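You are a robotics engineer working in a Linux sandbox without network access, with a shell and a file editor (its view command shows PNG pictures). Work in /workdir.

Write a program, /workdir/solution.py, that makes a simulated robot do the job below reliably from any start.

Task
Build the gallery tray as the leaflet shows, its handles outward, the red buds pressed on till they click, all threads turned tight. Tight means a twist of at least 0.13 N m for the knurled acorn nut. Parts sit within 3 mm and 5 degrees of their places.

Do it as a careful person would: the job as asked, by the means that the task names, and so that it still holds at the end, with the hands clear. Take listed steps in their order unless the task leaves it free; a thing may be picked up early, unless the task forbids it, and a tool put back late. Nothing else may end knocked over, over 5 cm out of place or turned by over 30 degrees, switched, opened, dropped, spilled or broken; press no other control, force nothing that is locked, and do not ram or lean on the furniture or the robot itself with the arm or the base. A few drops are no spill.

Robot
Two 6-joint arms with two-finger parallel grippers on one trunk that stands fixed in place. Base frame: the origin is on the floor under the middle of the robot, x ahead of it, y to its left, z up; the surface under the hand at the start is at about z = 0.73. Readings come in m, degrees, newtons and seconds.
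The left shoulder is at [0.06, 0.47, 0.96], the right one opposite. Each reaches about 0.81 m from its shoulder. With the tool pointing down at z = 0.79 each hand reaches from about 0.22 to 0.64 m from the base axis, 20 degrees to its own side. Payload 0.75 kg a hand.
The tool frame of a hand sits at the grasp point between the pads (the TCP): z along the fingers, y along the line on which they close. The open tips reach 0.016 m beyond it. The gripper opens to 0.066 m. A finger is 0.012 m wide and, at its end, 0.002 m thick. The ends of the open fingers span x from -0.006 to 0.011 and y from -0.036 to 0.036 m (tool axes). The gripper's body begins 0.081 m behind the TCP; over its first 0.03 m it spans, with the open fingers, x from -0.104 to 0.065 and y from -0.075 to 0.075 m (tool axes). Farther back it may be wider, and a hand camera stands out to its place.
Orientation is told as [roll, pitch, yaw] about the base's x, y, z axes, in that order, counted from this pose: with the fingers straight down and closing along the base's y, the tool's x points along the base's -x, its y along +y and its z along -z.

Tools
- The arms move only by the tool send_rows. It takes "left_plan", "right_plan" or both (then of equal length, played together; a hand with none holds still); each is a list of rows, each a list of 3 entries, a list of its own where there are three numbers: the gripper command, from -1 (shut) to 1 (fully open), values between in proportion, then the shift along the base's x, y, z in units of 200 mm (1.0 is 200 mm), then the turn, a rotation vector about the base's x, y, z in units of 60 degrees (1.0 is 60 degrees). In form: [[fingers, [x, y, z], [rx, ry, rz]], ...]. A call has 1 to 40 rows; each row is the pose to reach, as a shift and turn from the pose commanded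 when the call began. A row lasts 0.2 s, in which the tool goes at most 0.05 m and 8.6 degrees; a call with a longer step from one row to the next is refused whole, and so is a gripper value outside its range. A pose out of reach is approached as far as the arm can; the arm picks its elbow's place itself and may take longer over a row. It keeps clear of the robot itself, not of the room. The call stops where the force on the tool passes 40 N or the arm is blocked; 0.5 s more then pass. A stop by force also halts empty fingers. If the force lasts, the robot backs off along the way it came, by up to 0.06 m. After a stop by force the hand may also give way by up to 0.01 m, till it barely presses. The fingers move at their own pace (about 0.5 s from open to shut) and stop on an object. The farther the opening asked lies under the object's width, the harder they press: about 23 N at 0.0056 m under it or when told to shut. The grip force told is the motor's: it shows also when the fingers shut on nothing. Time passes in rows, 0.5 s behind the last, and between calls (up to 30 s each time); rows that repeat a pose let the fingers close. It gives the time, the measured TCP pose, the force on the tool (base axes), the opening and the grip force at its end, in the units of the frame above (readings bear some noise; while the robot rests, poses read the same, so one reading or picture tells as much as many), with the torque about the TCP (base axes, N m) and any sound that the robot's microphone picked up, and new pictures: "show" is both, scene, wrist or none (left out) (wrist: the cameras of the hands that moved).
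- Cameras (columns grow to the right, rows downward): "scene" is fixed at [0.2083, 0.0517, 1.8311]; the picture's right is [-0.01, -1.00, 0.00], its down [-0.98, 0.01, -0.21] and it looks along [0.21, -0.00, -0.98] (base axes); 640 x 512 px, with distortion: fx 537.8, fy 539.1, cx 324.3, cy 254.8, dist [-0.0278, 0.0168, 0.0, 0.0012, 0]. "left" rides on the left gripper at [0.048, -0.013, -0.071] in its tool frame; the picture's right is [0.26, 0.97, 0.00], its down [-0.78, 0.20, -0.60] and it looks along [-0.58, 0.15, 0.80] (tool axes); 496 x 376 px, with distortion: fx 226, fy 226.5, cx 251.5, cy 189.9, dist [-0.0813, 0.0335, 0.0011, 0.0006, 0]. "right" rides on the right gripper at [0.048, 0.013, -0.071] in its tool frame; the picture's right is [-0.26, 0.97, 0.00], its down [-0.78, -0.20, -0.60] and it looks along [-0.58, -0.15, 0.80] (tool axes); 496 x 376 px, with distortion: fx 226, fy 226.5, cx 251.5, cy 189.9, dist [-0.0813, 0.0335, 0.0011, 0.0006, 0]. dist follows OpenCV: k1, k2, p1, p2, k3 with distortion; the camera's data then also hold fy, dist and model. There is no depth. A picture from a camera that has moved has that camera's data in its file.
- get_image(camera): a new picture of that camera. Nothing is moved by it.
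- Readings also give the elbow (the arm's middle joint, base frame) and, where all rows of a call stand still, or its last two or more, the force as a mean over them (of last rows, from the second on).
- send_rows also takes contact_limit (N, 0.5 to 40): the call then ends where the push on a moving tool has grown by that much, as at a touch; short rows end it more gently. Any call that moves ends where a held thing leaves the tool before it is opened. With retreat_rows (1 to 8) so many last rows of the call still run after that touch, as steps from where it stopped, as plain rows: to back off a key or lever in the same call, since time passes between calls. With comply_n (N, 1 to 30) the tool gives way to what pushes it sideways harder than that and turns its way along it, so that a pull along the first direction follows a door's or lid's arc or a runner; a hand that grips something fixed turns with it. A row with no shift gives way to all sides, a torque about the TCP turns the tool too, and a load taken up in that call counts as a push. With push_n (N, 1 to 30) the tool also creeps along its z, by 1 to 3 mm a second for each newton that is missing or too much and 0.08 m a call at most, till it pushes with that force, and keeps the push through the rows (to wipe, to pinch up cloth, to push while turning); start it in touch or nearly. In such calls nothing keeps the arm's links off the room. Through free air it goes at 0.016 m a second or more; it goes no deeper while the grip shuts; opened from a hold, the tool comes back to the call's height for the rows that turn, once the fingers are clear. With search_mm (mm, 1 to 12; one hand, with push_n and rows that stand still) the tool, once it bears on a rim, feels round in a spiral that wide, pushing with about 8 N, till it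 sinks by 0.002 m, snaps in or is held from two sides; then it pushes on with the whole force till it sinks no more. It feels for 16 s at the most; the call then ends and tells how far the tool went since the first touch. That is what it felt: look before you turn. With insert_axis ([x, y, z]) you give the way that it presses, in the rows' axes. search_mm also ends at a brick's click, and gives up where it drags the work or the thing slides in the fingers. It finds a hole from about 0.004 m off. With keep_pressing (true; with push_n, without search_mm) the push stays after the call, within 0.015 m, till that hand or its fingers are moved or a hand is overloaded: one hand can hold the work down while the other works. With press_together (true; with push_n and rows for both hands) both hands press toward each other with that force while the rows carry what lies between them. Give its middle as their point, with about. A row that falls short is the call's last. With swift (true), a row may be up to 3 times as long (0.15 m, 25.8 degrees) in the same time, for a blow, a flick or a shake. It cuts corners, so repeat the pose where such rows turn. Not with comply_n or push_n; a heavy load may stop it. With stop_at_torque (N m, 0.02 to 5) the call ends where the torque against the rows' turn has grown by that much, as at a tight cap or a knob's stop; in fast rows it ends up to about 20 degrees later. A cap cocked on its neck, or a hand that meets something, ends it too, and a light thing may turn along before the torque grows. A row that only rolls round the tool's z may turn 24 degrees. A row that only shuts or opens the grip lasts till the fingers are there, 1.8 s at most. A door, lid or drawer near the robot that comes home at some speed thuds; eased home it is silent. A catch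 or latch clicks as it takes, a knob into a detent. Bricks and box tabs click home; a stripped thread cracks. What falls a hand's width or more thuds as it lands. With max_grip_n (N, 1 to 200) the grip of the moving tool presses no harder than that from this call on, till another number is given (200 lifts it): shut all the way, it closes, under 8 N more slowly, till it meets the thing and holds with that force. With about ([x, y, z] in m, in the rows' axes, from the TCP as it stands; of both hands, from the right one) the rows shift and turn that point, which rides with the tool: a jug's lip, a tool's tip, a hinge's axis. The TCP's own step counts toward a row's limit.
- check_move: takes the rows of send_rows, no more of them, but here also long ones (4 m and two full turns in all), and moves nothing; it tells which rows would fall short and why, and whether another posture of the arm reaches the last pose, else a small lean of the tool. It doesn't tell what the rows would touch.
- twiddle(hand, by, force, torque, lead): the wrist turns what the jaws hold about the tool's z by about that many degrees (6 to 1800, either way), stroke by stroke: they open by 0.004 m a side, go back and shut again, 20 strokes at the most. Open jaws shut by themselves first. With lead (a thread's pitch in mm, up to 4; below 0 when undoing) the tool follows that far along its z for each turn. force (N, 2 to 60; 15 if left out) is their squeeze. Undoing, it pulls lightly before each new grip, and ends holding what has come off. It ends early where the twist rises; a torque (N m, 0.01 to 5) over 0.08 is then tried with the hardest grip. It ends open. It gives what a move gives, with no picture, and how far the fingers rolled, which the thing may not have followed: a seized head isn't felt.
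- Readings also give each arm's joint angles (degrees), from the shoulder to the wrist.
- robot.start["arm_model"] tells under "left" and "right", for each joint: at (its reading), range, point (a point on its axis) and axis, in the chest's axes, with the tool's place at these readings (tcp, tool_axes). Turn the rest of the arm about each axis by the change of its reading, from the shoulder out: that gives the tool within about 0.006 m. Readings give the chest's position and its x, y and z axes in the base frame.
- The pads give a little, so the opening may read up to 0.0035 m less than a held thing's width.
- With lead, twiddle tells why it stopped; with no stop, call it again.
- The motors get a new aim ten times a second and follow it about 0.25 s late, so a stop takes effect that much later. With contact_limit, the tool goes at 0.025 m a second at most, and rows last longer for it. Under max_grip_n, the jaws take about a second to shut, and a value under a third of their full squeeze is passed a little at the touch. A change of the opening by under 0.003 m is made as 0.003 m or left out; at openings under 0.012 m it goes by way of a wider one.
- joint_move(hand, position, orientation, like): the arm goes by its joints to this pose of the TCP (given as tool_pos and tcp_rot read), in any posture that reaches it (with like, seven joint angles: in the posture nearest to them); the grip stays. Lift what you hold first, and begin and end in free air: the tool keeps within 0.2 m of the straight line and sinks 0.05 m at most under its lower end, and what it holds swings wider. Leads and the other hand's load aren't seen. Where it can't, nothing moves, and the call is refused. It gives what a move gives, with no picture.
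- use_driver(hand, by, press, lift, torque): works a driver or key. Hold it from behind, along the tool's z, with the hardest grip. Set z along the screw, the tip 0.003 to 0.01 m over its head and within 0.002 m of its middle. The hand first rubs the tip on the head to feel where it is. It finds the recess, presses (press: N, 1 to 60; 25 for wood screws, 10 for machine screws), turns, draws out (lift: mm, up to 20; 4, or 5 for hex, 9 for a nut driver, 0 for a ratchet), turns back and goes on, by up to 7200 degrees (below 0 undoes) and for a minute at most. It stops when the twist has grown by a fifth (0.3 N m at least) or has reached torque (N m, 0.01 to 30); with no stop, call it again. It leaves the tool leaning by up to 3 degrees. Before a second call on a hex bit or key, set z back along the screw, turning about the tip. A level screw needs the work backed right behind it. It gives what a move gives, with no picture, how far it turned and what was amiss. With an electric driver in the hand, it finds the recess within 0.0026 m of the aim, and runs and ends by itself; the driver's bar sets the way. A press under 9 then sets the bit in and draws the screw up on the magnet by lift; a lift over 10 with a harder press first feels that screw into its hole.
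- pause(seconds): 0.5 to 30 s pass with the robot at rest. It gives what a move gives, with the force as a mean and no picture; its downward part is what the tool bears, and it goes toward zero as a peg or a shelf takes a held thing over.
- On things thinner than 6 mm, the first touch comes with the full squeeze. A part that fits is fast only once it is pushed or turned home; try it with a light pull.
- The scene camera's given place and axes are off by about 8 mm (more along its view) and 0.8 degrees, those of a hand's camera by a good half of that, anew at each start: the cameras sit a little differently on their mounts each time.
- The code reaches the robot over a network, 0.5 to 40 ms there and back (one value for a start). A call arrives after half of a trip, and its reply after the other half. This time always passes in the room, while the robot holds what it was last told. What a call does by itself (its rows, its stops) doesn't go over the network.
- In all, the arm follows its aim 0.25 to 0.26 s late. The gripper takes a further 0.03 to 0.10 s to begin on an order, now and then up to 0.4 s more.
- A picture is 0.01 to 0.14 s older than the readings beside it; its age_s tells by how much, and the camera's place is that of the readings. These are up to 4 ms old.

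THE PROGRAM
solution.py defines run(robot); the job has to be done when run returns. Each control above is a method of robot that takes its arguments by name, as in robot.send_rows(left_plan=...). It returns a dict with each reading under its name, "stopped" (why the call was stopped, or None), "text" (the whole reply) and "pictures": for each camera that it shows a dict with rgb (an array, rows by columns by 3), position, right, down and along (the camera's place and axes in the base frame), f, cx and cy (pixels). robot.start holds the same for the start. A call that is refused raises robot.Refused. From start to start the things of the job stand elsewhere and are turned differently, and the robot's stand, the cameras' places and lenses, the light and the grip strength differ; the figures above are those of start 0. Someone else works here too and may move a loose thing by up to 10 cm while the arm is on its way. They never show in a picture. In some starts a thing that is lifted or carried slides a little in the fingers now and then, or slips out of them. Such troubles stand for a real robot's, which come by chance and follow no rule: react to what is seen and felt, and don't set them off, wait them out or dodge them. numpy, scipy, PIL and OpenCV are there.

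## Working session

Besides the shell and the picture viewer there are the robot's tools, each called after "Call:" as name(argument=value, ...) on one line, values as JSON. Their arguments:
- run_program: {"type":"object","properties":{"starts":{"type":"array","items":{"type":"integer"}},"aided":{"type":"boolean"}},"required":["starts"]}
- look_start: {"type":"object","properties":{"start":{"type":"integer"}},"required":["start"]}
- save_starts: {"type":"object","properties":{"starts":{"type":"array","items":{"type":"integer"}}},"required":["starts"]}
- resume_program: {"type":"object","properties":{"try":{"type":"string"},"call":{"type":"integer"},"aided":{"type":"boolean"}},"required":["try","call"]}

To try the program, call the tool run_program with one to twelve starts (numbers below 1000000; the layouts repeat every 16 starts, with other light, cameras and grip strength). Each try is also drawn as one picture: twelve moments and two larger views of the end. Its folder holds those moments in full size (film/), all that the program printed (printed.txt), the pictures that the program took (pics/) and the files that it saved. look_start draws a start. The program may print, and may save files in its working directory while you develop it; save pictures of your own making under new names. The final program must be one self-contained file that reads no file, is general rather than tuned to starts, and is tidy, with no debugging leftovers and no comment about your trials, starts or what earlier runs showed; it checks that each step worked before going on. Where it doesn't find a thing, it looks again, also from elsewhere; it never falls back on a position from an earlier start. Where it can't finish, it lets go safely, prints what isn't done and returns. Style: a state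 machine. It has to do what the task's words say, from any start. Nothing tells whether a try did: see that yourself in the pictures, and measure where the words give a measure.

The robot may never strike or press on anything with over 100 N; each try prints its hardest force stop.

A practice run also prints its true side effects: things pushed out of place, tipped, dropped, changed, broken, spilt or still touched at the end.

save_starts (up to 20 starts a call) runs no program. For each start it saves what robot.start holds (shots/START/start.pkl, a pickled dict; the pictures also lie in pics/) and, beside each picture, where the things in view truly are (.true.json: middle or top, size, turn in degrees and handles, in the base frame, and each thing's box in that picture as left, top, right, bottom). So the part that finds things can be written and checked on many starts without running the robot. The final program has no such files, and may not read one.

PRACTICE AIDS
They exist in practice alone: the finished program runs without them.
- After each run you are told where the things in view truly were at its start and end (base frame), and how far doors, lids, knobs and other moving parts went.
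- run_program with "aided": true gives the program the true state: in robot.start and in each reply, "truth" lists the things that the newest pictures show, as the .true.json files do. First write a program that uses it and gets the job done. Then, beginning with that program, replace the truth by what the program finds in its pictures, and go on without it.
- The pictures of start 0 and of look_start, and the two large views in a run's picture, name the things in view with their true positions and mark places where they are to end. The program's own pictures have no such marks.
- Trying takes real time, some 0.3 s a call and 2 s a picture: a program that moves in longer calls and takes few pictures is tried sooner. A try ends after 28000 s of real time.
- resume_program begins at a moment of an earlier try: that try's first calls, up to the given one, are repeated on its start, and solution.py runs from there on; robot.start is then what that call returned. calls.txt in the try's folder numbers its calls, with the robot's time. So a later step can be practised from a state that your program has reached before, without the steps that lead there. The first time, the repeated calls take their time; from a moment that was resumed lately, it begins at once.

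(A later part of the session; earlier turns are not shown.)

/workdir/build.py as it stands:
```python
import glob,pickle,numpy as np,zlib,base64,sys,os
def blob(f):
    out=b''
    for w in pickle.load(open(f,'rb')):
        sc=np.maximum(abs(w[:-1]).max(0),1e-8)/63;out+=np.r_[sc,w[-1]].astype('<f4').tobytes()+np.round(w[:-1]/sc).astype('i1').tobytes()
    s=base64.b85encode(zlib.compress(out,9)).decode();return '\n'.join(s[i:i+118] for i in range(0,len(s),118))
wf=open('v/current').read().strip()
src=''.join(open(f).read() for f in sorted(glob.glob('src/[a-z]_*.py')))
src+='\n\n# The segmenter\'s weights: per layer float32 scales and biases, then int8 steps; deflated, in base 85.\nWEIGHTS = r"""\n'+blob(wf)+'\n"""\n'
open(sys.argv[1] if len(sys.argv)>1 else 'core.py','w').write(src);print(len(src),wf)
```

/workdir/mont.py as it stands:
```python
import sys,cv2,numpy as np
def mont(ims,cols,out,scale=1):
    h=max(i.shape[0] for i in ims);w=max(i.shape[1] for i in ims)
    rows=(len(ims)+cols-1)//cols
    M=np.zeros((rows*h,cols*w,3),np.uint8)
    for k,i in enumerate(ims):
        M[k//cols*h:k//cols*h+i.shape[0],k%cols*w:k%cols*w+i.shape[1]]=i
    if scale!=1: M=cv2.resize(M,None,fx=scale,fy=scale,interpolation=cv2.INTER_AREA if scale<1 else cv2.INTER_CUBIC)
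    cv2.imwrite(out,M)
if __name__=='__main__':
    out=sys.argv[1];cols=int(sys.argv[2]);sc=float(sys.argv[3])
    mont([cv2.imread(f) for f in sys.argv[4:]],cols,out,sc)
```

```bash
cd /workdir && cat sv.py; cat train.py; sed -n '/^class Segmenter/,/^class View/p' src/c_view.py
```

```text
"""sv.py run n... : snapshots with the believed outlines, and the CNN's labels"""
from dev import *
import mont,glob,types
PAL=np.array([[0,0,0],[60,60,60],[0,90,0],[255,220,150],[160,120,60],[255,0,255],[120,40,40],[255,140,0],[255,255,0],[150,150,0],[180,220,255],[70,100,160],[0,200,200],[0,0,255],[255,255,255],[255,170,200],[150,70,120],[0,255,0],[0,140,90],[200,255,120],[255,0,0],[130,0,60],[90,0,160]],'u1')
_r={}
def load(f):
    d=pickle.load(open(f,'rb'));v=object.__new__(View);v.focal,v.centre,v.lens,v.size=d['focal'],d['centre'],d['lens'],np.array([496,376]);v.R=np.eye(3);k=tuple(v.focal)
    if k not in _r:
        if len(_r)>4: _r.clear()
        y,x=np.mgrid[:376,:496];_r[k]=v.rays(np.c_[x.ravel(),y.ravel()])
    v.all=_r[k];v.R,v.eye=d['R'],d['eye'];v.rgb=cv2.imread(f[:-3]+'png')[...,::-1].copy();v.d=d;v.T=[(t['kind'],t['R'],t['p']) for t in d['things']];return v
def edges(rgb,L,s=1):
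    im=cv2.resize(rgb,None,fx=s,fy=s,interpolation=cv2.INTER_CUBIC);L=cv2.resize(L,None,fx=s,fy=s,interpolation=0);e=np.zeros(L.shape,bool);e[1:]|=L[1:]!=L[:-1];e[:,1:]|=L[:,1:]!=L[:,:-1]
    im[e]=(im[e]*.4+np.array([0,255,255])*.6).astype('u1');return im
if __name__=='__main__':
    run=sys.argv[1];mode=os.environ.get('M','oc');ims=[];seg=Segmenter();z=int(os.environ.get('Z',1))
    for n in sys.argv[2:]:
        r,n=n.split(':') if ':' in n else (run,n)
        v=load(f'runs/{r}/snap/{int(n):04d}.pkl');L=cast(v.T,v.eye,v.all@v.R.T)[1].reshape(376,496).astype('u1')
        for m in mode:
            im=edges(v.rgb,L,z) if m=='o' else cv2.resize(v.rgb,None,fx=z,fy=z,interpolation=cv2.INTER_CUBIC) if m=='r' else PAL[cv2.resize(seg(v.rgb),None,fx=2*z,fy=2*z).argmax(2)]
            if 'C' in os.environ: a,b,c,d=[int(x)*z for x in os.environ['C'].split(',')];im=im[b:d,a:c]
            im=im[...,::-1].copy();cv2.putText(im,n,(3,14),0,.5,(255,255,255));ims.append(im)
    mont.mont(ims,int(os.environ.get('W',4 if len(mode)==2 else 3)),'v/m.png')
import os;os.environ['OMP_NUM_THREADS']=os.environ['OPENBLAS_NUM_THREADS']='1'
import numpy as np,cv2,glob,pickle,sys,time,scipy.sparse as sp,multiprocessing as mp
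from numpy.lib.stride_tricks import as_strided
cv2.setNumThreads(0);NC=23;S=160;CH=(24,40,56,72);DN=(1,1,1,3);UPN=(1,2,2)
def cols(x,k,st):
    pad=(k-st)//2
    if pad: x=np.pad(x,((pad,pad),(pad,pad),(0,0)))
    h,w,c=x.shape;h=(h-k)//st+1;w=(w-k)//st+1;s=x.strides
    return as_strided(x,(h,w,k,k*c),(s[0]*st,s[1]*st,s[0],s[2])).reshape(h*w,-1),h,w
def shapes():
    L=[(4,3,CH[0])]
    for l,c in enumerate(CH): L+=[(2,CH[l-1],c)]*(l>0)+[(3,c,c)]*DN[l]
    for l in(2,1,0): L+=[(1,CH[l+1],CH[l])]+[(3,CH[l],CH[l])]*UPN[l]
    return L+[(1,CH[0],32),(1,32,NC)]
SH=shapes()
def net(Wt,img,loss=None):
    it=iter(range(len(SH)));G=[None]*len(SH);tape=[]
    def conv(x,relu=True):
        i=next(it);k,ci,co=SH[i];W=Wt[i];st=2 if k%2==0 else 1;C,h,w=cols(np.maximum(x,0) if relu else x,k,st);y=C@W[:-1];y+=W[-1]
        def back(d):
            d2=d.reshape(-1,co);G[i]=np.vstack([C.T@d2,np.ones(len(d2),'f4')@d2])
            if not relu: return
            if k==3: e=(cols(d,3,1)[0]@W[:-1].reshape(9,ci,co)[::-1].transpose(0,2,1).reshape(-1,ci)).reshape(x.shape)
            else: e=(d2@W[:-1].T).reshape(h,w,k,k*ci).transpose(0,2,1,3).reshape(x.shape)
            e*=x>0;return e
        if loss: tape.append(back)
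        return y.reshape(h,w,co)
    x=conv(img,False);sk=[]
    for l in range(4):
        if l: x=conv(x)
        for _ in range(DN[l]): x=x+conv(x)
        sk.append(x)
    for l in(2,1,0):
        x=conv(x).repeat(2,0).repeat(2,1)+sk[l]
        for _ in range(UPN[l]): x=x+conv(x)
    y=conv(conv(x))
    if not loss: return y
    val,d=loss(y);d=tape.pop()(d);d=tape.pop()(d);ds=[]
    for l in(0,1,2):
        for _ in range(UPN[l]): d=d+tape.pop()(d)
        ds.append(d);d=tape.pop()(d[::2,::2]+d[1::2,::2]+d[::2,1::2]+d[1::2,1::2])
    for l in(3,2,1,0):
        if l<3: d=d+ds[l]
        for _ in range(DN[l]): d=d+tape.pop()(d)
        d=tape.pop()(d)
    return val,G
def infer(Wt,rgb): return net(Wt,np.pad(rgb,((0,8),(0,0),(0,0)),'edge').astype('f4')/64-1.7)[:188]
GROUPS=[(13,14),(15,16),(17,18,19),(20,21),(10,11,12)]
def index(files):
    C=[[] for g in GROUPS]
    for f in files:
        a=np.load(f);L=a[...,3]
        for g,out in zip(GROUPS,C):
            m=np.isin(L,g);m|=(L==22)&(cv2.dilate(m.astype('u1'),np.ones((15,15)))>0);n,cc,st,_=cv2.connectedComponentsWithStats(m.astype('u1'))
            for i in range(1,n):
                x,y,w,h,ar=st[i]
                if ar<330 or x<3 or y<3 or x+w>493 or y+h>373: continue
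                mm=(cc[y-3:y+h+3,x-3:x+w+3]==i).astype('u1');p=a[y-3:y+h+3,x-3:x+w+3]
                if np.isin(p[...,3][cv2.dilate(mm,np.ones((5,5)))>mm],(0,2)).mean()>.97: out.append((p.copy(),mm))
    return C
def crop(rng,files,cut):
    a=np.load(files[rng.integers(len(files))]);L=a[...,3].copy();im=a[...,:3].copy();u=rng.random()
    pick=(L>12)&(L<22) if u<.45 else (L==5) if u<.55 else (L>2)&(L<255)&(L!=6) if u<.85 else L<255
    k=np.flatnonzero(pick[::2,::2]);k=k[rng.integers(len(k))] if len(k) else rng.integers(188*248);c=np.array([k%248,k//248])*2.+rng.uniform(-50,50,2)
    z=np.exp(rng.uniform(-.3,.5)) if rng.random()<.6 else 1.;c=np.clip(c,60/z,[496-60/z,376-60/z])
    if rng.random()<PASTE:
        for _ in range(rng.integers(1,5)):
            C=cut[rng.choice(5,p=[.3,.2,.22,.18,.1])];p,m=C[rng.integers(len(C))];s=np.exp(rng.uniform(-.2,.45));A=cv2.getRotationMatrix2D((m.shape[1]/2,m.shape[0]/2),rng.uniform(0,360),s);r=int(max(m.shape)*s*.72)+1
            at=(c+rng.uniform(-65,65,2)/z).astype(int);x0,y0=np.clip(at-r,0,[495,375]);x1,y1=np.clip(at+r,[x0+1,y0+1],[496,376]);A[:,2]+=at-[x0,y0]-np.array(m.shape[::-1])/2;sz=(x1-x0,y1-y0)
            al=cv2.warpAffine(m.astype('f4'),A,sz);sl=np.s_[y0:y1,x0:x1]
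            if rng.random()<.6: al*=(L[sl]!=1)&(L[sl]!=255)
            near=cv2.distanceTransformWithLabels(1-m,2,3,labelType=cv2.DIST_LABEL_PIXEL)[1];pl=p[...,3][m>0][near-1];L[sl]=np.where(al>.5,cv2.warpAffine(pl,A,sz,flags=0,borderMode=1),L[sl])
            al=cv2.GaussianBlur(al,(0,0),rng.uniform(.4,.8))[...,None];im[sl]=im[sl]*(1-al)+np.minimum(cv2.warpAffine(p[...,:3].copy(),A,sz,flags=2,borderMode=1)*rng.uniform(.7,1.15),255)*al
    A=cv2.getRotationMatrix2D(tuple(c),rng.uniform(0,360) if rng.random()<.5 else rng.normal()*8,z);A[:,2]+=S/2-.5-c
    if rng.random()<.5: A[0]*=-1;A[0,2]+=S-1
    x=cv2.warpAffine(im,A,(S,S),flags=cv2.INTER_CUBIC,borderMode=cv2.BORDER_REPLICATE).astype('f4')/255
    if rng.random()<.3: x=cv2.GaussianBlur(x,(0,0),rng.uniform(.4,1.))
    g=x@np.full((3,1),1/3,'f4');x=g+(x-g)*np.float32(np.exp(rng.normal()*.13));x=cv2.pow(np.maximum(x,0),float(np.exp(rng.normal()*.12)))*np.exp(rng.normal()*.18+rng.normal(size=3)*.05).astype('f4')
    if rng.random()<.05: x*=np.float32(np.exp(rng.uniform(.3,.85)))
    x+=rng.standard_normal((S,S,3),'f4')*np.float32(rng.random()**2*.025);x=np.clip(x,0,1)*np.float32(255/64)-np.float32(1.7)
    r=int(S*.72/z);x0,y0=np.maximum(c.astype(int)-r,0);Ls=L[y0:int(c[1])+r,x0:int(c[0])+r];K=np.ones((7,7),'u1');Lp=np.where((Ls==255),0,Ls).astype('u1');hi=cv2.dilate(Lp,K)
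    w=(1+(hi!=cv2.erode(Lp,K))*(3+4*(hi>2))+3*((hi>9)|(hi==5)))*(Ls!=255);k=np.flatnonzero(rng.random(w.shape,'f4')<w*(.035*z*z))
    uv=np.c_[k%w.shape[1]+x0,k//w.shape[1]+y0]@A[:,:2].T+A[:,2];q=(uv-.5)/2;ok=((q>=0)&(q<S/2-1)).all(1);q=q[ok];t=Ls.ravel()[k[ok]];i=q.astype(int);f=(q-i).astype('f4');n=len(t);b=i[:,1]*(S//2)+i[:,0]
    B=sp.csr_matrix((np.c_[(1-f[:,0])*(1-f[:,1]),f[:,0]*(1-f[:,1]),(1-f[:,0])*f[:,1],f[:,0]*f[:,1]].ravel(),np.c_[b,b+1,b+S//2,b+S//2+1].ravel(),np.arange(n+1)*4),(n,(S//2)**2))
    def loss(y):
        l=B@y.reshape(-1,NC);l-=l.max(1,keepdims=True);p=np.exp(np.maximum(l,-30));p/=p.sum(1,keepdims=True);pt=p[np.arange(n),t].copy();p[np.arange(n),t]-=1
        p*=(pt/(pt+ROB))[:,None]/2500;return np.array([-np.log(pt+1e-3).sum(),n,(pt>.5).sum()]),np.ascontiguousarray(B.T@p).reshape(y.shape)
    return x,loss
def ns(G):
    X=G/(np.linalg.norm(G)+1e-9);T=X.shape[0]>X.shape[1];X=X.T if T else X
    for _ in range(5): A=X@X.T;X=3.4445*X+(-4.775*A+2.0315*A@A)@X
    return X.T if T else X
def grads(rng,W,files,cut,n):
    tot=0;Gs=None
    for _ in range(n):
        x,loss=crop(rng,files,cut);v,G=net(W,x,loss);tot=tot+v;Gs=G if Gs is None else [a+b for a,b in zip(Gs,G)]
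    return tot,Gs
def worker(conn,files,cut,n):
    global ROB
    rng=np.random.default_rng()
    while True: W,ROB=conn.recv();conn.send(grads(rng,W,files,cut,n))
if __name__=='__main__':
    out,mins,lr,procs,PASTE=sys.argv[1],float(sys.argv[2]),float(sys.argv[3]),int(sys.argv[4]),float(sys.argv[5]);rng=np.random.default_rng();files=sorted(glob.glob('ds/*.npy'));cut=index(files[::1+len(files)//1500]);print(len(files),[len(c) for c in cut],flush=True);files+=[f for f in files if f[3:6].isdigit() and int(f[3:6])>=int(os.environ.get('NEW',999))]*int(os.environ.get('REP',1))
    W=pickle.load(open(sys.argv[6],'rb')) if len(sys.argv)>6 else [np.vstack([rng.normal(size=(k*k*a,b))*(.7 if k==3 else 1.2)/np.sqrt(k*k*a),np.zeros(b)]).astype('f4') for k,a,b in SH];N=12//procs;conn=None;warm=len(sys.argv)>6
    if procs>1: conn,c2=mp.Pipe();mp.Process(target=worker,args=(c2,files,cut,N),daemon=True).start()
    m=[0*w for w in W];v=[0*w+1e-12 for w in W];t0=time.time();step=0;acc=0;last=0
    while (f:=(time.time()-t0)/60/mins)<1:
        step+=1;ROB=np.float32(.004 if f>.15 or warm else 1e-20)
        if conn: conn.send((W,ROB))
        tot,G=grads(rng,W,files,cut,N)
        if conn: t2,G2=conn.recv();tot=tot+t2;G=[a+b for a,b in zip(G,G2)]
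        acc=acc+tot;e=lr*min(step/50,1,(1-f)/.7+.01);gn=np.sqrt(sum((g*g).sum() for g in G));avg=gn if step==1 else .98*avg+.02*min(gn,2*avg);sc=min(1,1.5*avg/gn)
        for i,(w,g) in enumerate(zip(W,G)):
            g=g*np.float32(sc);m[i]=.9*m[i]+.1*g;v[i]=.99*v[i]+.01*g*g;u=m[i]/(np.sqrt(v[i]/(1-.99**step))+1e-9)*.4
            if i<len(W)-1: u[:-1]=ns(.9*m[i][:-1]+.1*g[:-1])
            w*=np.float32(1-e*.01);w-=np.float32(e)*u
        if f>last+.05: last=f;print(step,round(f,2),(acc[[0,2]]/acc[1]).round(4),flush=True);acc=0;pickle.dump(W,open(out,'wb'))
    pickle.dump(W,open(out,'wb'));print('done',step)
class Segmenter:
    """A small U-net that scores every second pixel of a hand camera's picture for each class."""

    WIDTHS = (24, 40, 56, 72)
    DOWN_BLOCKS = (1, 1, 1, 3)
    UP_BLOCKS = (1, 2, 2)

    def __init__(self):
        widths, sizes = self.WIDTHS, [(4, 3, self.WIDTHS[0])]
        for stage, width in enumerate(widths):
            sizes += [(2, widths[stage - 1], width)] * (stage > 0) + [(3, width, width)] * self.DOWN_BLOCKS[stage]
        for stage in (2, 1, 0):
            sizes += [(1, widths[stage + 1], widths[stage])]
            sizes += [(3, widths[stage], widths[stage])] * self.UP_BLOCKS[stage]
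        sizes += [(1, widths[0], 32), (1, 32, HOLE + 1)]
        data, at, self.layers = zlib.decompress(base64.b85decode(''.join(WEIGHTS.split()))), 0, []
        for size, inputs, outputs in sizes:
            scale, bias = np.frombuffer(data, '<f4', 2 * outputs, at).reshape(2, -1)
            steps = np.frombuffer(data, 'i1', size * size * inputs * outputs, at + 8 * outputs)
            at += 8 * outputs + len(steps)
            self.layers.append((size, steps.reshape(-1, outputs) * scale, bias))

    def __call__(self, rgb):
        layers = iter(self.layers)

        def convolve(x, rectify=True):
            size, weights, bias = next(layers)
            stride = 2 - size % 2
            margin = (size - stride) // 2
            x = np.pad(np.maximum(x, 0) if rectify else x, ((margin, margin), (margin, margin), (0, 0)))
            windows = np.lib.stride_tricks.sliding_window_view(x, (size, size), (0, 1))[::stride, ::stride]
            rows = windows.transpose(0, 1, 3, 4, 2).reshape(-1, len(weights))
            return (rows @ weights + bias).reshape(*windows.shape[:2], -1)

        height, width = rgb.shape[:2]
        x = convolve(np.pad(rgb, ((0, -height % 16), (0, -width % 16), (0, 0)), 'edge').astype('f4') / 64 - 1.7, False)
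        skips = []
        for stage, blocks in enumerate(self.DOWN_BLOCKS):
            if stage:
                x = convolve(x)
            for _ in range(blocks):
                x = x + convolve(x)
            skips.append(x)
        for stage in (2, 1, 0):
            x = convolve(x).repeat(2, 0).repeat(2, 1) + skips[stage]
            for _ in range(self.UP_BLOCKS[stage]):
                x = x + convolve(x)
        return convolve(convolve(x))[:height // 2, :width // 2]


class Outline:
    """Points on the visible outline of a model, with the class inside each and the picture's normal outward."""

    def __init__(self, points, normals, classes, beyond, weights):
        self.points, self.normals, self.classes, self.beyond, self.weights = points, normals, classes, beyond, weights


class View:
```

```bash
cd /workdir && echo v/w2.pkl > v/current && python build.py && cat /tmp/l5.log; M=oc python sv.py 032_start17 109 118 032_start22:520 032_start24:110
```

```text
427421 v/w2.pklTraceback (most recent call last):
  File "/workdir/sv.py", line 19, in <module>
    v=load(f'runs/{r}/snap/{int(n):04d}.pkl');L=cast(v.T,v.eye,v.all@v.R.T)[1].reshape(376,496).astype('u1')
  File "/workdir/sv.py", line 7, in load
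    d=pickle.load(open(f,'rb'));v=object.__new__(View);v.focal,v.centre,v.lens,v.size=d['focal'],d['centre'],d['lens'],np.array([496,376]);v.R=np.eye(3);k=tuple(v.focal)
                  ~~~~^^^^^^^^
FileNotFoundError: [Errno 2] No such file or directory: 'runs/032_start24/snap/0110.pkl'
```

View /workdir/v/m.png

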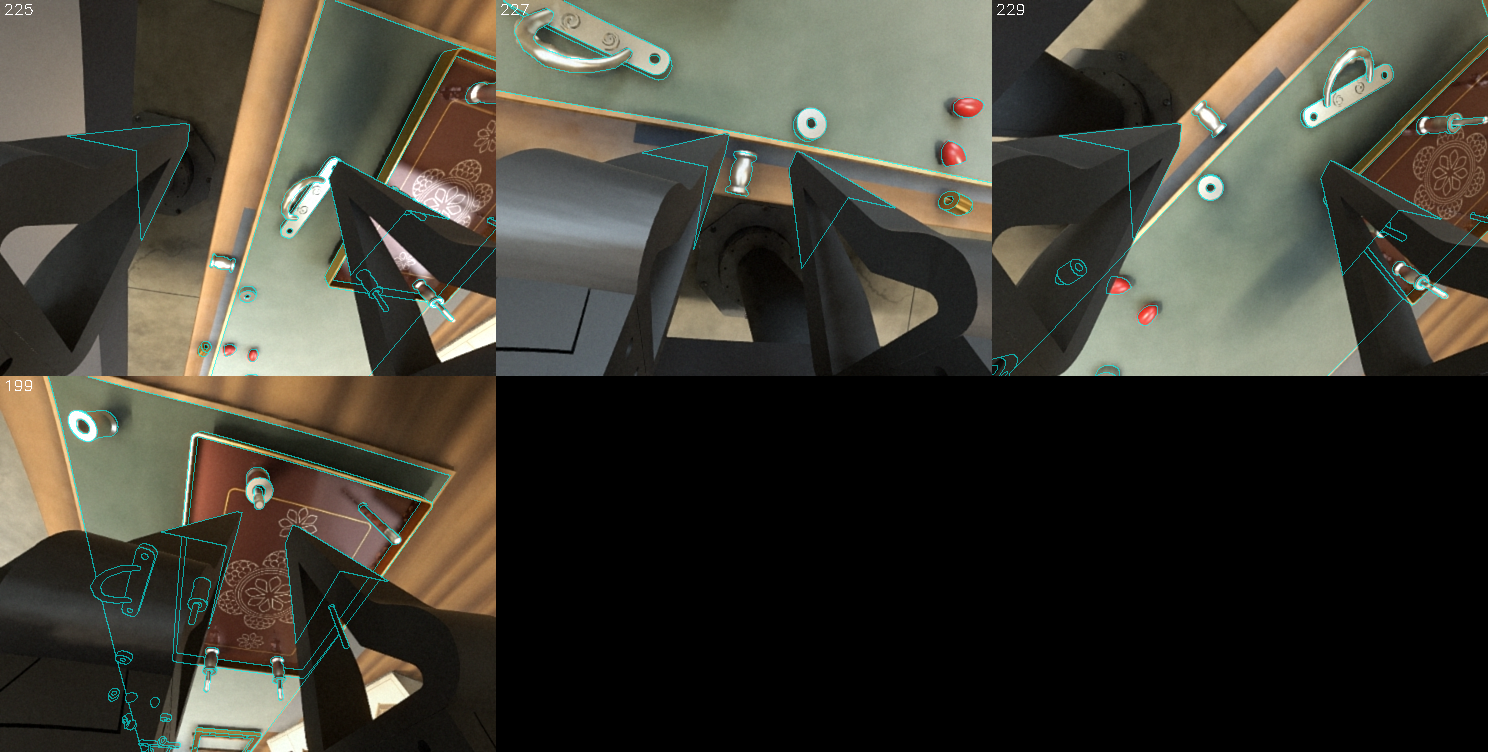

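```bash
cd /workdir && ./tt 032_start24 84 122 150 | grep "look\|SETB\|forget\|->\|sink" | tail -16; rm v/m.png; M=oc python sv.py 032_start17 109 110 032_start22:520
```

```text
 96 176.3 look r 96 fing*:0.39/49X plat:0.83/361 fram:0.43/82X | plate[-1.1 0.2 0.2]t1/1 frame[-0.6 0.3 -0. ]t0/0
 98 177.8 look l 98 rail:0.60/21 plat*:0.56/133 | plate[-0.3 0.2 0. ]t0/0
 99 177.8 look r 99 fing*:0.48/49X plat:0.84/348 fram:0.30/73X | plate[-0.6 0.6 -0.3]t0/0 frame[-0.8 -0.1 -0. ]t0/0
 102 182.2 sink 828.5 miss 1.8 off [-0.5 0.9 -7.1] op2.6 Fz-2
 103 182.2 look l 103 rail:0.74/23 plat*:0.67/121 | plate[-1.1 -1.3 0.7]t1/1
 104 182.2 look r 104 fing*:0.40/49X plat:0.88/307 fram:0.29/70X | plate[-1.2 -0.6 0.2]t1/1 frame[-0.9 -0.4 -0. ]t0/0
 104 182.2 slip_on -> True
 104 182.2 engage -> True
 110 190.4 fingers [0.0086] -> 9.1
 112 192.1 look l 112 plat:0.72/196 rail:0.52/130 fram:0.00/72X | frame[-2.9 1.2 -0. ]t0/0
 113 192.1 look r 113 fing*:0.36/49X plat:0.79/256X/s66 fram:0.05/122X | frame[-3. 1.2 -0. ]t0/0
 116 198.9 look l 116 plat:0.71/299/s34 rail:0.39/76X fram:0.04/117X | frame[-3. 1.5 -0. ]t0/0
 118 203.1 forget [frame@[539 45 740]]
 118 203.1 look l 118 plat:0.75/374 rail:0.93/275 fram:0.01/115X nut:0.36/27X | frame[-3. 1.5 -0. ]t0/0
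 119 204.1 fingers [0.066] -> 66.0
 122 206.4 look l 122 plat:0.69/394 rail:0.93/274 hand:0.47/53X nut:0.37/29X | 
```

View /workdir/v/m.png

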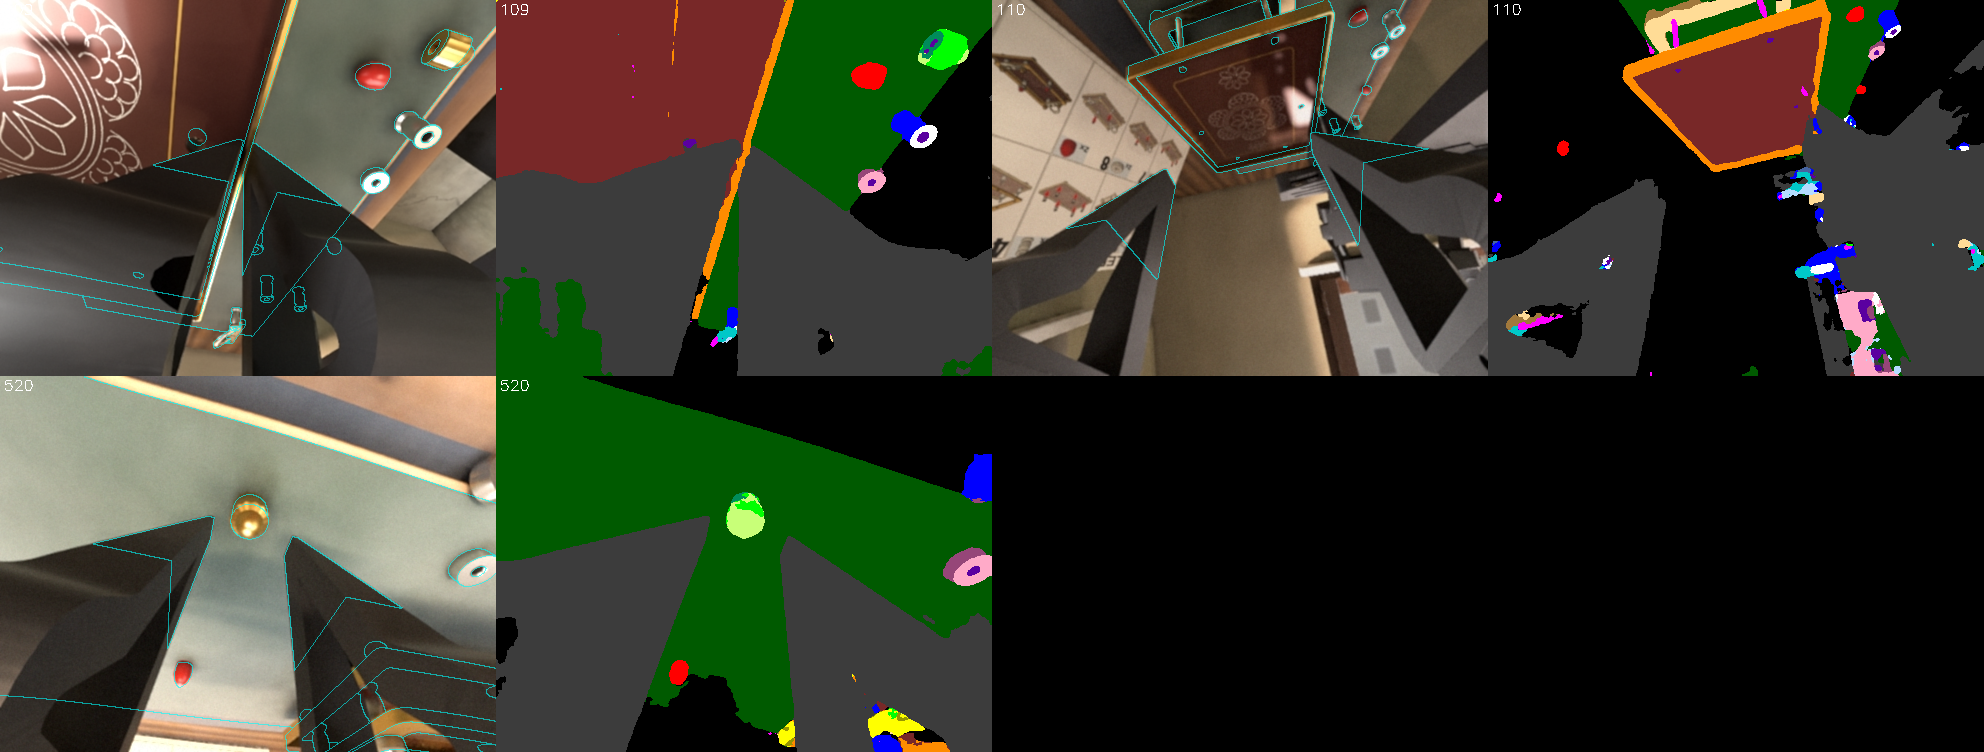

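```bash
cd /workdir && ./tt 032_start22 478 552 165 | cut -c1-150
```

```text
 478 694.8 wiggle miss [1.3 0.6 0.5]
 479 694.8 look l 479 plat:0.00/6X rail:0.78/23 fram:0.00/6X balu:0.07/22X hand*:0.43/168X | frame[-2.6 3.7 0. ]t0/0 handle[-2.9 2.2 -2.9]t0/6
 479 694.8 slip_on -> True
 479 694.8 engage -> True
 479 694.8 push_home []
 480 696.0 go l 1 [518.5 426.6 823.2] miss [0.6 0.3 0.8] [-0.1 -0.3 0.1] T op18.3 Fz1
 481 697.3 go l 1 [518.5 426.6 816.7] miss [0.9 0. 2.2] [-0.1 -0.3 0. ] T op18.3 Fz5
 482 698.4 fingers [0.0243] -> 24.4
 483 700.4 go l 1 [519.4 425.4 878.9] miss [2.1 1. 2.4] [0.2 -0.6 0.1] op24.4 Fz-3
 484 700.4 look l 484 plat:0.00/57X rail:0.57/175 fram:0.00/31X balu:0.00/26X | frame[-2.2 3.4 0. ]t0/0
 484 700.4 attach [handle@[516 427 801],seat-handle[112 0]]
 484 700.4 ===== handle
 484 700.4 ===== nut
 484 700.4 transfer [[nut@[303 -162 744],nut@[344 -212 750],nut@[441 -204 756]]]
 484 700.4 grasp [nut@[344 -212 750],[left,right]]
 485 703.9 go l 1 [310. 460. 950.] miss [-0.5 1.8 0.3] [-0. -0.1 0.1] op24.4 Fz-0
 487 707.9 look r 487 | 
 490 711.7 line_up 0.7 [-0.6 0.3 0. ] h3.9
 491 712.8 sink 755.9 miss 0.0 off [1. 0.6 -0.1] op31.3 Fz3
 492 713.7 fingers [] -> 17.0
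 492 713.7 put_down [right]
 494 720.6 forget [rosette@[350 219 740]]
 494 720.6 look r 494 mat:0.00/28X plat:0.00/17X rail:0.00/14X fram:0.44/23X hand:0.00/25X rose:0.01/69X nut*:0.66/53 | frame[-2.2 3.4 0. ]t0/0 nut?[3
 497 724.9 fingers [0.027] -> 27.1
 498 726.4 ===== nut
 498 726.4 grasp [nut@[351 78 740],[left]]
 500 736.2 go l 2 [351.1 78.5 791.9] miss [-0.9 0.1 -1. ] [-0.1 0.1 -0.3] op31.3 Fz2
 501 736.2 add rosette@[306 193 737] t41
 501 736.2 add rosette@[350 223 738] t0
 501 736.2 look l 501 plat:0.04/70X rail:0.14/40X fram:0.00/7X | frame[-1.9 3.4 0. ]t0/0
 501 736.2 SETBACK there is no way to take the nut
 502 737.7 fingers [0.0383] -> 38.2
 503 739.7 go l 1 [351.2 79.4 860.9] miss [0.4 -1.1 -0. ] [-0.3 -0.1 0.2] op38.2 Fz-3
 503 739.7 ===== nut
 503 739.7 transfer [[nut@[303 -162 744],nut@[354 76 741],nut@[441 -204 756]]]
 503 739.7 grasp [nut@[354 76 741],[left,right]]
 504 743.8 go l 3 [354.7 76.2 792.8] miss [-3.1 -1.1 0.2] [-0. 0.4 -0.3] op31.3 Fz0
 505 743.8 look l 505 plat:0.04/32X rail:0.18/29X fram:0.22/14X hand:0.22/43X | frame[-1.9 3.4 0. ]t0/0
 506 745.1 go l 1 [354.9 76.2 792.3] miss [-1.4 -0.5 0.7] [-0.2 0. 0. ] op31.3 Fz-2
 507 746.7 go l 1 [354.9 76.2 766.1] miss [-1.2 0.2 -0.8] [0.1 0. 0.3] op31.3 Fz2
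 509 748.5 line_up 0.7 [0.2 -0.7 0. ] h4.4
 510 749.7 sink 761.1 miss -0.8 off [-0. -0.8 -0.8] op31.3 Fz3
 511 750.6 fingers [] -> 17.0
 511 750.6 put_down [left]
 512 754.8 go l 3 [357. 78.2 780. ] miss [-0.4 -1.4 -1.1] [-0.1 -0.1 -0.2] op17.0 Fz2
 513 754.8 forget [rosette@[306 196 734]]
 513 754.8 look l 513 plat:0.00/10X rose:0.06/44X nut*:0.54/52 | nut?[349. 76. 774.]t9
 514 757.0 go l 1 [356.8 76.5 779.1] miss [-0.5 -0.6 0.2] [0. -0. -0.1] op17.0 Fz-3
 515 758.3 go l 1 [356.8 76.5 761.6] miss [-1. 1.7 -1.1] [0.3 0.2 0.1] op17.0 Fz3
 516 759.7 go l 1 [356.8 76.5 755.6] miss [2.4 -2.4 4.8] [-0.2 -0.2 0. ] T op17.0 Fz8
 517 760.6 fingers [0.027] -> 27.1
 518 762.1 go l 1 [359.2 74.6 792.9] miss [1.6 -1.6 1.2] [-0.2 -0.3 0.4] op27.1 Fz-4
 518 762.1 ===== nut
 518 762.1 grasp [nut@[353 75 740],[left]]
 519 763.6 go l 1 [353.2 75.4 791.9] miss [0.3 0.3 -0.1] [0.1 -0.2 -0.2] op31.1 Fz-2
 520 763.6 look l 520 plat:0.00/11X rail:0.30/29X | 
 521 768.5 go l 3 [353.2 76.1 791.8] miss [-1.1 0.1 -1.4] [-0.1 0.1 -0.1] op31.1 Fz1
 522 768.5 forget [frame@[512 314 740]]
 522 768.5 look l 522 plat:0.01/117X rail:0.06/67X fram:0.00/26X balu:0.48/22X | frame[-1.8 3.4 0. ]t0/0
 522 768.5 SETBACK the frame is not where it was
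 523 769.8 fingers [0.0381] -> 38.0
 524 771.8 go l 1 [351.2 76.8 859.5] miss [0.9 -0.8 1.8] [-0.2 0. 0.3] op38.0 Fz-3
 524 771.8 ===== nut
 525 775.5 go l 2 [503.7 331.8 898.7] miss [-0.2 1.4 0.8] [0. 0. 0.2] op65.9 Fz-2
 526 775.5 look l 526 | 
 526 775.5 forget [frame@[524 324 740]]
 527 777.6 go l 1 [575.5 255.2 898.7] miss [-0.3 -0.1 -0.1] [0.1 -0.2 -0.3] op65.9 Fz-0
 528 777.6 look l 528 | 
 528 777.6 forget [frame@[514 312 741]]
 529 780.8 go l 1 [552.9 471.4 898.7] miss [0.7 0.3 0.4] [0.1 -0.1 0.1] op65.9 Fz-1
 530 780.8 add rosette@[551 411 746] t19
 530 780.8 look l 530 | 
 530 780.8 forget [frame@[514 312 741]]
 531 784.5 go l 1 [333.2 337. 898.7] miss [0.3 -0.4 -1. ] [0. -0.1 -0.2] op65.9 Fz0
 532 784.5 look l 532 | 
 532 784.5 forget [frame@[513 312 740]]
 533 788.4 go l 1 [627.2 201.7 889.8] miss [0.6 0.3 0.2] [0.1 -0. -0. ] op65.9 Fz-0
 534 788.4 forget [rosette@[551 411 748]]
 534 788.4 look l 534 fing*:0.50/56X rose:0.00/38X | 
 534 788.4 ===== baluster
 534 788.4 ===== rail
 534 788.4 ===== handle
 534 788.4 ===== nut
 534 788.4 grasp [nut@[352 76 740],[left]]
 535 793.5 go l 2 [352.5 76.3 791.9] miss [-2.3 1.4 -0.5] [0.3 0.3 -0.1] op31.1 Fz2
 536 793.5 look l 536 | 
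 536 793.5 SETBACK there is no way to take the nut
 537 794.8 fingers [0.0381] -> 38.0
 538 796.7 go l 1 [352.1 76.8 861.5] miss [1.5 -0.7 0.4] [0. -0. 0.1] op38.0 Fz-3
 538 796.7 ===== nut
 538 796.7 transfer [[nut@[303 -162 744],nut@[350 80 731],nut@[441 -204 756]]]
 538 796.7 grasp [nut@[303 -162 744],[left,right]]
 539 802.5 go l 2 [310. 460. 950.] miss [0.8 -0.2 0.5] [-0.2 -0. 0.3] op38.0 Fz1
 541 808.2 look r 541 fing*:0.14/50X nut:0.38/58X | 
 543 811.9 look r 543 fing*:0.05/55X plat:0.64/14 rail:0.04/35X fram:0.00/8X hand:0.22/82X nut:0.31/45X | frame[-0.9 1.5 -0.1]t0/0
 545 815.8 look r 545 fing*:0.34/50X nut:0.42/49X | 
 547 821.5 look r 547 fing*:0.39/55X nut:0.31/42X | 
 547 821.5 forget [nut@[304 -163 742]]
 547 821.5 SETBACK the nut is not where it was
 548 822.5 fingers [0.066] -> 65.9
 549 823.9 ===== nut
 549 823.9 transfer [[nut@[350 80 731],nut@[436 -204 752]]]
 549 823.9 grasp [nut@[436 -204 752],[left,right]]
 551 830.7 add nut@[301 -162 739] t104
 551 830.7 look r 551 | 
```

```bash
cd /workdir && cat /tmp/l5.log; ./tt 032_start23 92 106 150; echo; ./tt 032_start23 124 140 150;  echo; ./tt 032_start23 176 190 150; grep -n "SETBACK" runs/032_start25/trace.txt | head -8 | cut -c1-130
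```

```text
032_start16 124 28
 92 178.1 go l 1 [458.4 472.6 760.8] miss [-1.5 3.9 -2.2] [0. 0.1 0.5] op18.3 Fz1
 93 179.4 go l 1 [458.4 472.6 754.8] miss [0.9 4. 1.4] [-0. -0.3 0.4] T op18.3 Fz4
 94 181.1 fingers [0.0243] -> 24.2
 95 182.7 go l 1 [459.2 476.6 791.2] miss [1.2 1.2 0.8] [-0.1 -0.2 0.2] op24.2 Fz-4
 96 182.7 look l 96 plat:0.89/122 | 
 96 182.7 ===== make_room
 96 182.7 transfer [[handle@[460 426 740]]]
 96 182.7 grasp [handle@[460 426 740],[left,right]]
 97 184.1 go l 1 [459.9 478.6 794.9] miss [0.3 4.4 0.6] [0. -0.3 0.4] op28.5 Fz-2
 98 184.1 look l 98 plat:1.00/121 | 
 99 185.2 go l 1 [459.8 478.6 795. ] miss [0.5 1.4 0.9] [-0.2 -0.2 0.4] op28.5 Fz2
 100 186.8 go l 1 [459.8 478.6 761.4] miss [0.9 1. 0.3] [0. -0.1 0.4] op28.5 Fz3
 101 187.7 line_up 0.8 [0.6 0.6 0. ] h4.7
 102 188.9 sink 756.4 miss -1.0 off [-0. 0.4 -1.1] op28.5 Fz2
 103 189.8 fingers [] -> 18.3
 103 189.8 put_down [left]
 105 201.3 !! stopped in row 18 (left hand): the held thing left the tool
 105 201.3 SETBACK stopped in row 18 (left hand): the held thing left the tool
 105 201.3 lower [left]
 105 201.3 forget [handle@[474 -61 830]]
 106 202.2 fingers [0.007] -> 5.9

 124 231.8 go l 2 [540.7 45.3 879.8] miss [2.4 -2.9 -6.7] [-1. 0.9 -1.3] op65.5 Fz-1
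 125 231.8 forget [rail@[589 -252 748]]
 125 231.8 look l 125 plat:0.96/108 rail:0.01/269X bud:0.48/29X | 
 125 231.8 transfer [[frame@[610 -63 744]]]
 125 231.8 grasp [frame@[610 -63 744],[left,right]]
 127 241.2 go l 1 [310. 460. 950.] miss [1.7 -5.7 7.5] [0.9 2.5 -0.1] op65.5 Fz-1
 129 245.5 look r 129 fram:0.75/490 bud:0.26/35X | frame[0.4 -1.7 0.6]t0/0
 132 249.7 line_up 0.2 [0. 0.2 0. ] h2.0
 133 250.6 sink 783.2 miss -1.5 off [-0. 0.4 -1.5] op21.5 Fz2
 134 251.6 fingers [] -> 4.3
 136 254.3 add rosette@[470 -79 743] t9
 136 254.3 look r 136 nut:0.40/59X bud:0.08/26X fram*:0.45/113X | frame[-1.1 -3.2 -1. ]t4/2
 136 254.3 put_down [right]
 137 256.4 !! stopped in row 5 (right hand): the force on the tool passed its limit at 40 N (the readings are from after the stop)
 137 256.4 SETBACK stopped in row 5 (right hand): the force on the tool passed its limit at 40 N (the readings are from after the stop); the comm
 138 257.9 !! stopped in row 5 (right hand): the arm was blocked
 138 257.9 SETBACK stopped in row 5 (right hand): the arm was blocked
 138 257.9 lower [right]
 139 258.8 fingers [0.0105] -> 10.5
 140 260.8 ===== make_room
 140 260.8 transfer [[rosette@[468 -78 740]]]
 140 260.8 grasp [rosette@[468 -78 740],[left,right]]

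 176 317.4 go l 1 [378.1 384.1 794.2] miss [-0.7 0.6 0.4] [0.4 -0.4 0.6] op32.8 Fz-4
 176 317.4 ===== make_room
 176 317.4 transfer [[frame@[589 -74 745]]]
 176 317.4 grasp [frame@[589 -74 745],[left,right]]
 177 322.4 go l 2 [310. 460. 950.] miss [-1.6 -9.5 -1.3] [-2.4 4.7 -2.9] op32.8 Fz-3
 179 326.5 add nut@[352 -228 750] t89
 179 326.5 look r 179 fram:0.85/417 nut:0.14/26X | frame[0.1 -1.4 -0.2]t2/2
 182 331.1 line_up 0.8 [0.6 0.6 0. ] h7.1
 184 333.6 sink 786.7 miss -1.0 off [0.6 -0.5 -1. ] op21.5 Fz2
 185 334.6 fingers [] -> 4.7
 187 337.5 look r 187 nut:0.07/41X fram*:0.49/117X | frame[-1.5 -2.6 -0.7]t5/2
 187 337.5 put_down [right]
 188 339.3 !! stopped in row 5 (right hand): the arm was blocked
 188 339.3 SETBACK stopped in row 5 (right hand): the arm was blocked
 189 340.8 !! stopped in row 6 (right hand): the arm was blocked
 189 340.8 SETBACK stopped in row 6 (right hand): the arm was blocked
 189 340.8 lower [right]
 190 342.1 fingers [0.0105] -> 10.5
221: 154  192.6     SETBACK the baluster is not where it was
320: 221  290.6   SETBACK the baluster does not go on
426: 297  398.4   SETBACK the baluster does not go on
499: 354  479.9   SETBACK the baluster does not go on
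612: 431  593.4       SETBACK the baluster cannot be made out
671: 481  675.3     SETBACK the fingers did not close on the baluster
688: 488  686.1       SETBACK stopped in row 2 (left hand): the force on the tool passed its limit at 44 N (the readings are from 
693: 490  688.0     SETBACK stopped in row 3 (left hand): the force on the tool passed its limit at 50 N (the readings are from af
```

```bash
cd /workdir && ./trc runs/032_start23 104 124 175 | sed 's/  */ /g; s/\[ /[/g' | grep -v " find \|free_h\|let_go\| pick \| search"|cut -c1-140; ./trc runs/032_start23 128 138 175 | sed 's/  */ /g; s/\[ /[/g' | grep "go r"; ./tt 032_start25 470 490 150
```

```text
 105 201.3 !! stopped in row 18 (left hand): the held thing left the tool; the commanded pose is now the measured one []
 105 201.3 SETBACK stopped in row 18 (left hand): the held thing left the tool; the commanded pose is now the measured one
 105 201.3 lower [left]
 105 201.3 forget [handle@[474 -61 830]]
 106 202.2 fingers [0.007] -> 5.9
 107 204.2 go l 1 [424.4 -49.9 899.9] miss [3. -4.4 18.7] [-1.8 -1.2 0.4] op5.9 Fz-2 q [56 52 36 -4 73 -131]
 107 204.2 ===== make_room
 107 204.2 transfer [[baluster@[454 175 740]]]
 107 204.2 grasp [baluster@[454 175 740],[left,right]]
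 108 207.9 go l 2 [450.4 171.8 798.2] miss [0.2 -1.2 12.9] [0.1 -1.1 0.5] op30.0 Fz1 q [37 38 81 -1 61 -98]
 109 207.9 forget [rosette@[468 -77 740]]
 109 207.9 forget [rosette@[359 -17 734]]
 109 207.9 forget [frame@[590 45 740]]
 109 207.9 look l 109 plat:0.00/13X fram:0.01/246X rose:0.00/25X nut:0.29/37X rose:0.00/28X | frame?[590. 45. 779.]t0
 110 209.4 go l 1 [450.4 171.8 798.2] miss [0.1 -2. 7.8] [-0.1 -0.7 0.1] op30.0 Fz1 q [37 39 81 -1 62 -99]
 111 211.0 go l 1 [450.4 171.8 771. ] miss [-1.9 -1.3 6.4] [-0.2 -0.5 0.1] op30.0 Fz2 q [37 42 82 0 58 -99]
 112 212.1 go l 1 [450.4 171.8 771. ] miss [-2. -0.9 3. ] [0.1 -0.2 0.1] op30.0 Fz2 q [37 42 82 0 58 -99]
 114 214.0 line_up 0.6 [-0.6 -0.1 0. ] h8.1
 116 216.5 sink 766.0 miss -0.4 off [1.4 -0.5 -0.3] op30.0 Fz2
 117 217.4 fingers [] -> 15.6
 117 217.4 put_down [left]
 118 221.2 go l 3 [379.4 214.9 787.4] miss [-1. -0.2 4.8] [0.5 -0.1 0.2] op15.6 Fz2 q [39 28 105 -2 50 -81]
 119 221.2 look l 119 plat:1.00/24 balu:0.14/33X balu*:0.67/47 | baluster[0.4 -1.6 -2.4]t1/1
 120 223.0 go l 1 [380.4 216.6 770.8] miss [-1.5 -0.4 3.7] [0.3 -0.3 -0.3] op15.6 Fz1 q [38 30 105 -1 47 -83]
 121 224.8 go l 1 [380.4 216.6 764.8] miss [0.5 -0.9 2.3] [0.3 -0.3 -0.2] T op15.6 Fz1 q [38 31 105 -1 46 -83]
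 122 226.1 fingers [0.0256] -> 25.4
 123 227.7 go l 1 [380.9 215.7 802. ] miss [2.3 -1.1 1.9] [-0. -0.1 0.1] op25.4 Fz-3 q [38 27 104 -1 51 -83]
 123 227.7 ===== make_room
 124 231.8 go l 2 [540.7 45.3 879.8] miss [2.4 -2.9 -6.7] [-1. 0.9 -1.3] op65.5 Fz-1 q [44 53 44 -12 63 -150]
 128 245.5 go r 2 [537.7 -70.1 841.8] miss [1.1 -0.8 -0.4] [0. 0.1 0.2] op21.5 Fz1 q [31 55 50 32 65 99]
 130 246.8 go r 1 [535.7 -70.5 839.8] miss [1.3 -0.4 -0.6] [0.2 -0.1 -0.2] op21.5 Fz1 q [31 55 49 31 65 100]
 131 248.8 go r 1 [535.7 -70.5 788.2] miss [-0.6 -0.6 -3. ] [-0.4 0.4 -0.1] op21.5 Fz2 q [32 60 50 32 61 97]
 135 254.3 go r 1 [536. -70.1 831.7] miss [-9.4 -3.6 -43.7] [-2. 3.3 0.3] op3.5 Fz-17 q [33 56 57 31 55 95]
 470 662.9 look l 470 plat:0.76/131 fram:0.07/30X balu:0.08/19X balu:0.01/47X | frame[-1.4 1.6 -0. ]t0/0
 471 664.4 go l 1 [333.9 231. 798.2] miss [-0.1 1.8 5.8] [2.1 1.7 4.3] op30.6 Fz-2
 472 665.9 go l 1 [333.9 231. 775.8] miss [-6.4 6.5 10.2] [0.7 0.6 3.1] op30.2 Fz13
 473 667.1 go l 1 [333.9 231. 775.8] miss [-0.7 0. 9.1] [-0.6 -0.5 1.8] op31.0 Fz12
 478 671.7 line_up 1.3 [-1. 0.8 0. ] h12.2
 479 673.4 sink 770.8 miss 0.2 off [-9.3 6.6 0.2] op30.6 Fz5
 480 674.4 fingers [] -> 0.0
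 481 675.3 fingers [0.03] -> 29.9
 481 675.3 SETBACK the fingers did not close on the baluster
 482 676.0 fingers [0.0369] -> 36.5
 483 677.9 go l 1 [323.7 238.8 841.1] miss [19.4 -15.2 -0.7] [0.9 0.3 0.8] op37.0 Fz-4
 483 677.9 ===== baluster
 483 677.9 transfer [[baluster@[332 229 740]]]
 483 677.9 grasp [baluster@[332 229 740],[left,right]]
 484 679.3 go l 1 [335. 232.1 798.2] miss [-7.2 4.9 1.2] [0.6 0.7 0.6] op29.9 Fz3
 485 679.3 forget [baluster@[332 229 740]]
 485 679.3 add baluster@[357 206 748] t92
 485 679.3 look l 485 plat:0.76/141 fram:0.00/25X balu:0.06/77X balu:0.00/46X | frame[-1.4 1.6 -0. ]t0/0
 486 685.2 go l 3 [353.1 209.3 780.3] miss [-19.1 27.8 -25.2] [3.9 -0.4 1.2] op29.3 Fz36
 487 685.2 look l 487 fing*:0.13/50X balu:0.31/47X | 
 488 686.1 !! stopped in row 2 (left hand): the force on the tool passed its limit at 44 N (the readings are from after the stop); the commande
 488 686.1 SETBACK stopped in row 2 (left hand): the force on the tool passed its limit at 44 N (the readings are from after the stop); the com
 489 687.0 fingers [0.066] -> 65.8
 490 688.0 !! stopped in row 3 (left hand): the force on the tool passed its limit at 50 N (the readings are from after the stop)
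 490 688.0 SETBACK stopped in row 3 (left hand): the force on the tool passed its limit at 50 N (the readings are from after the stop); the comma
```

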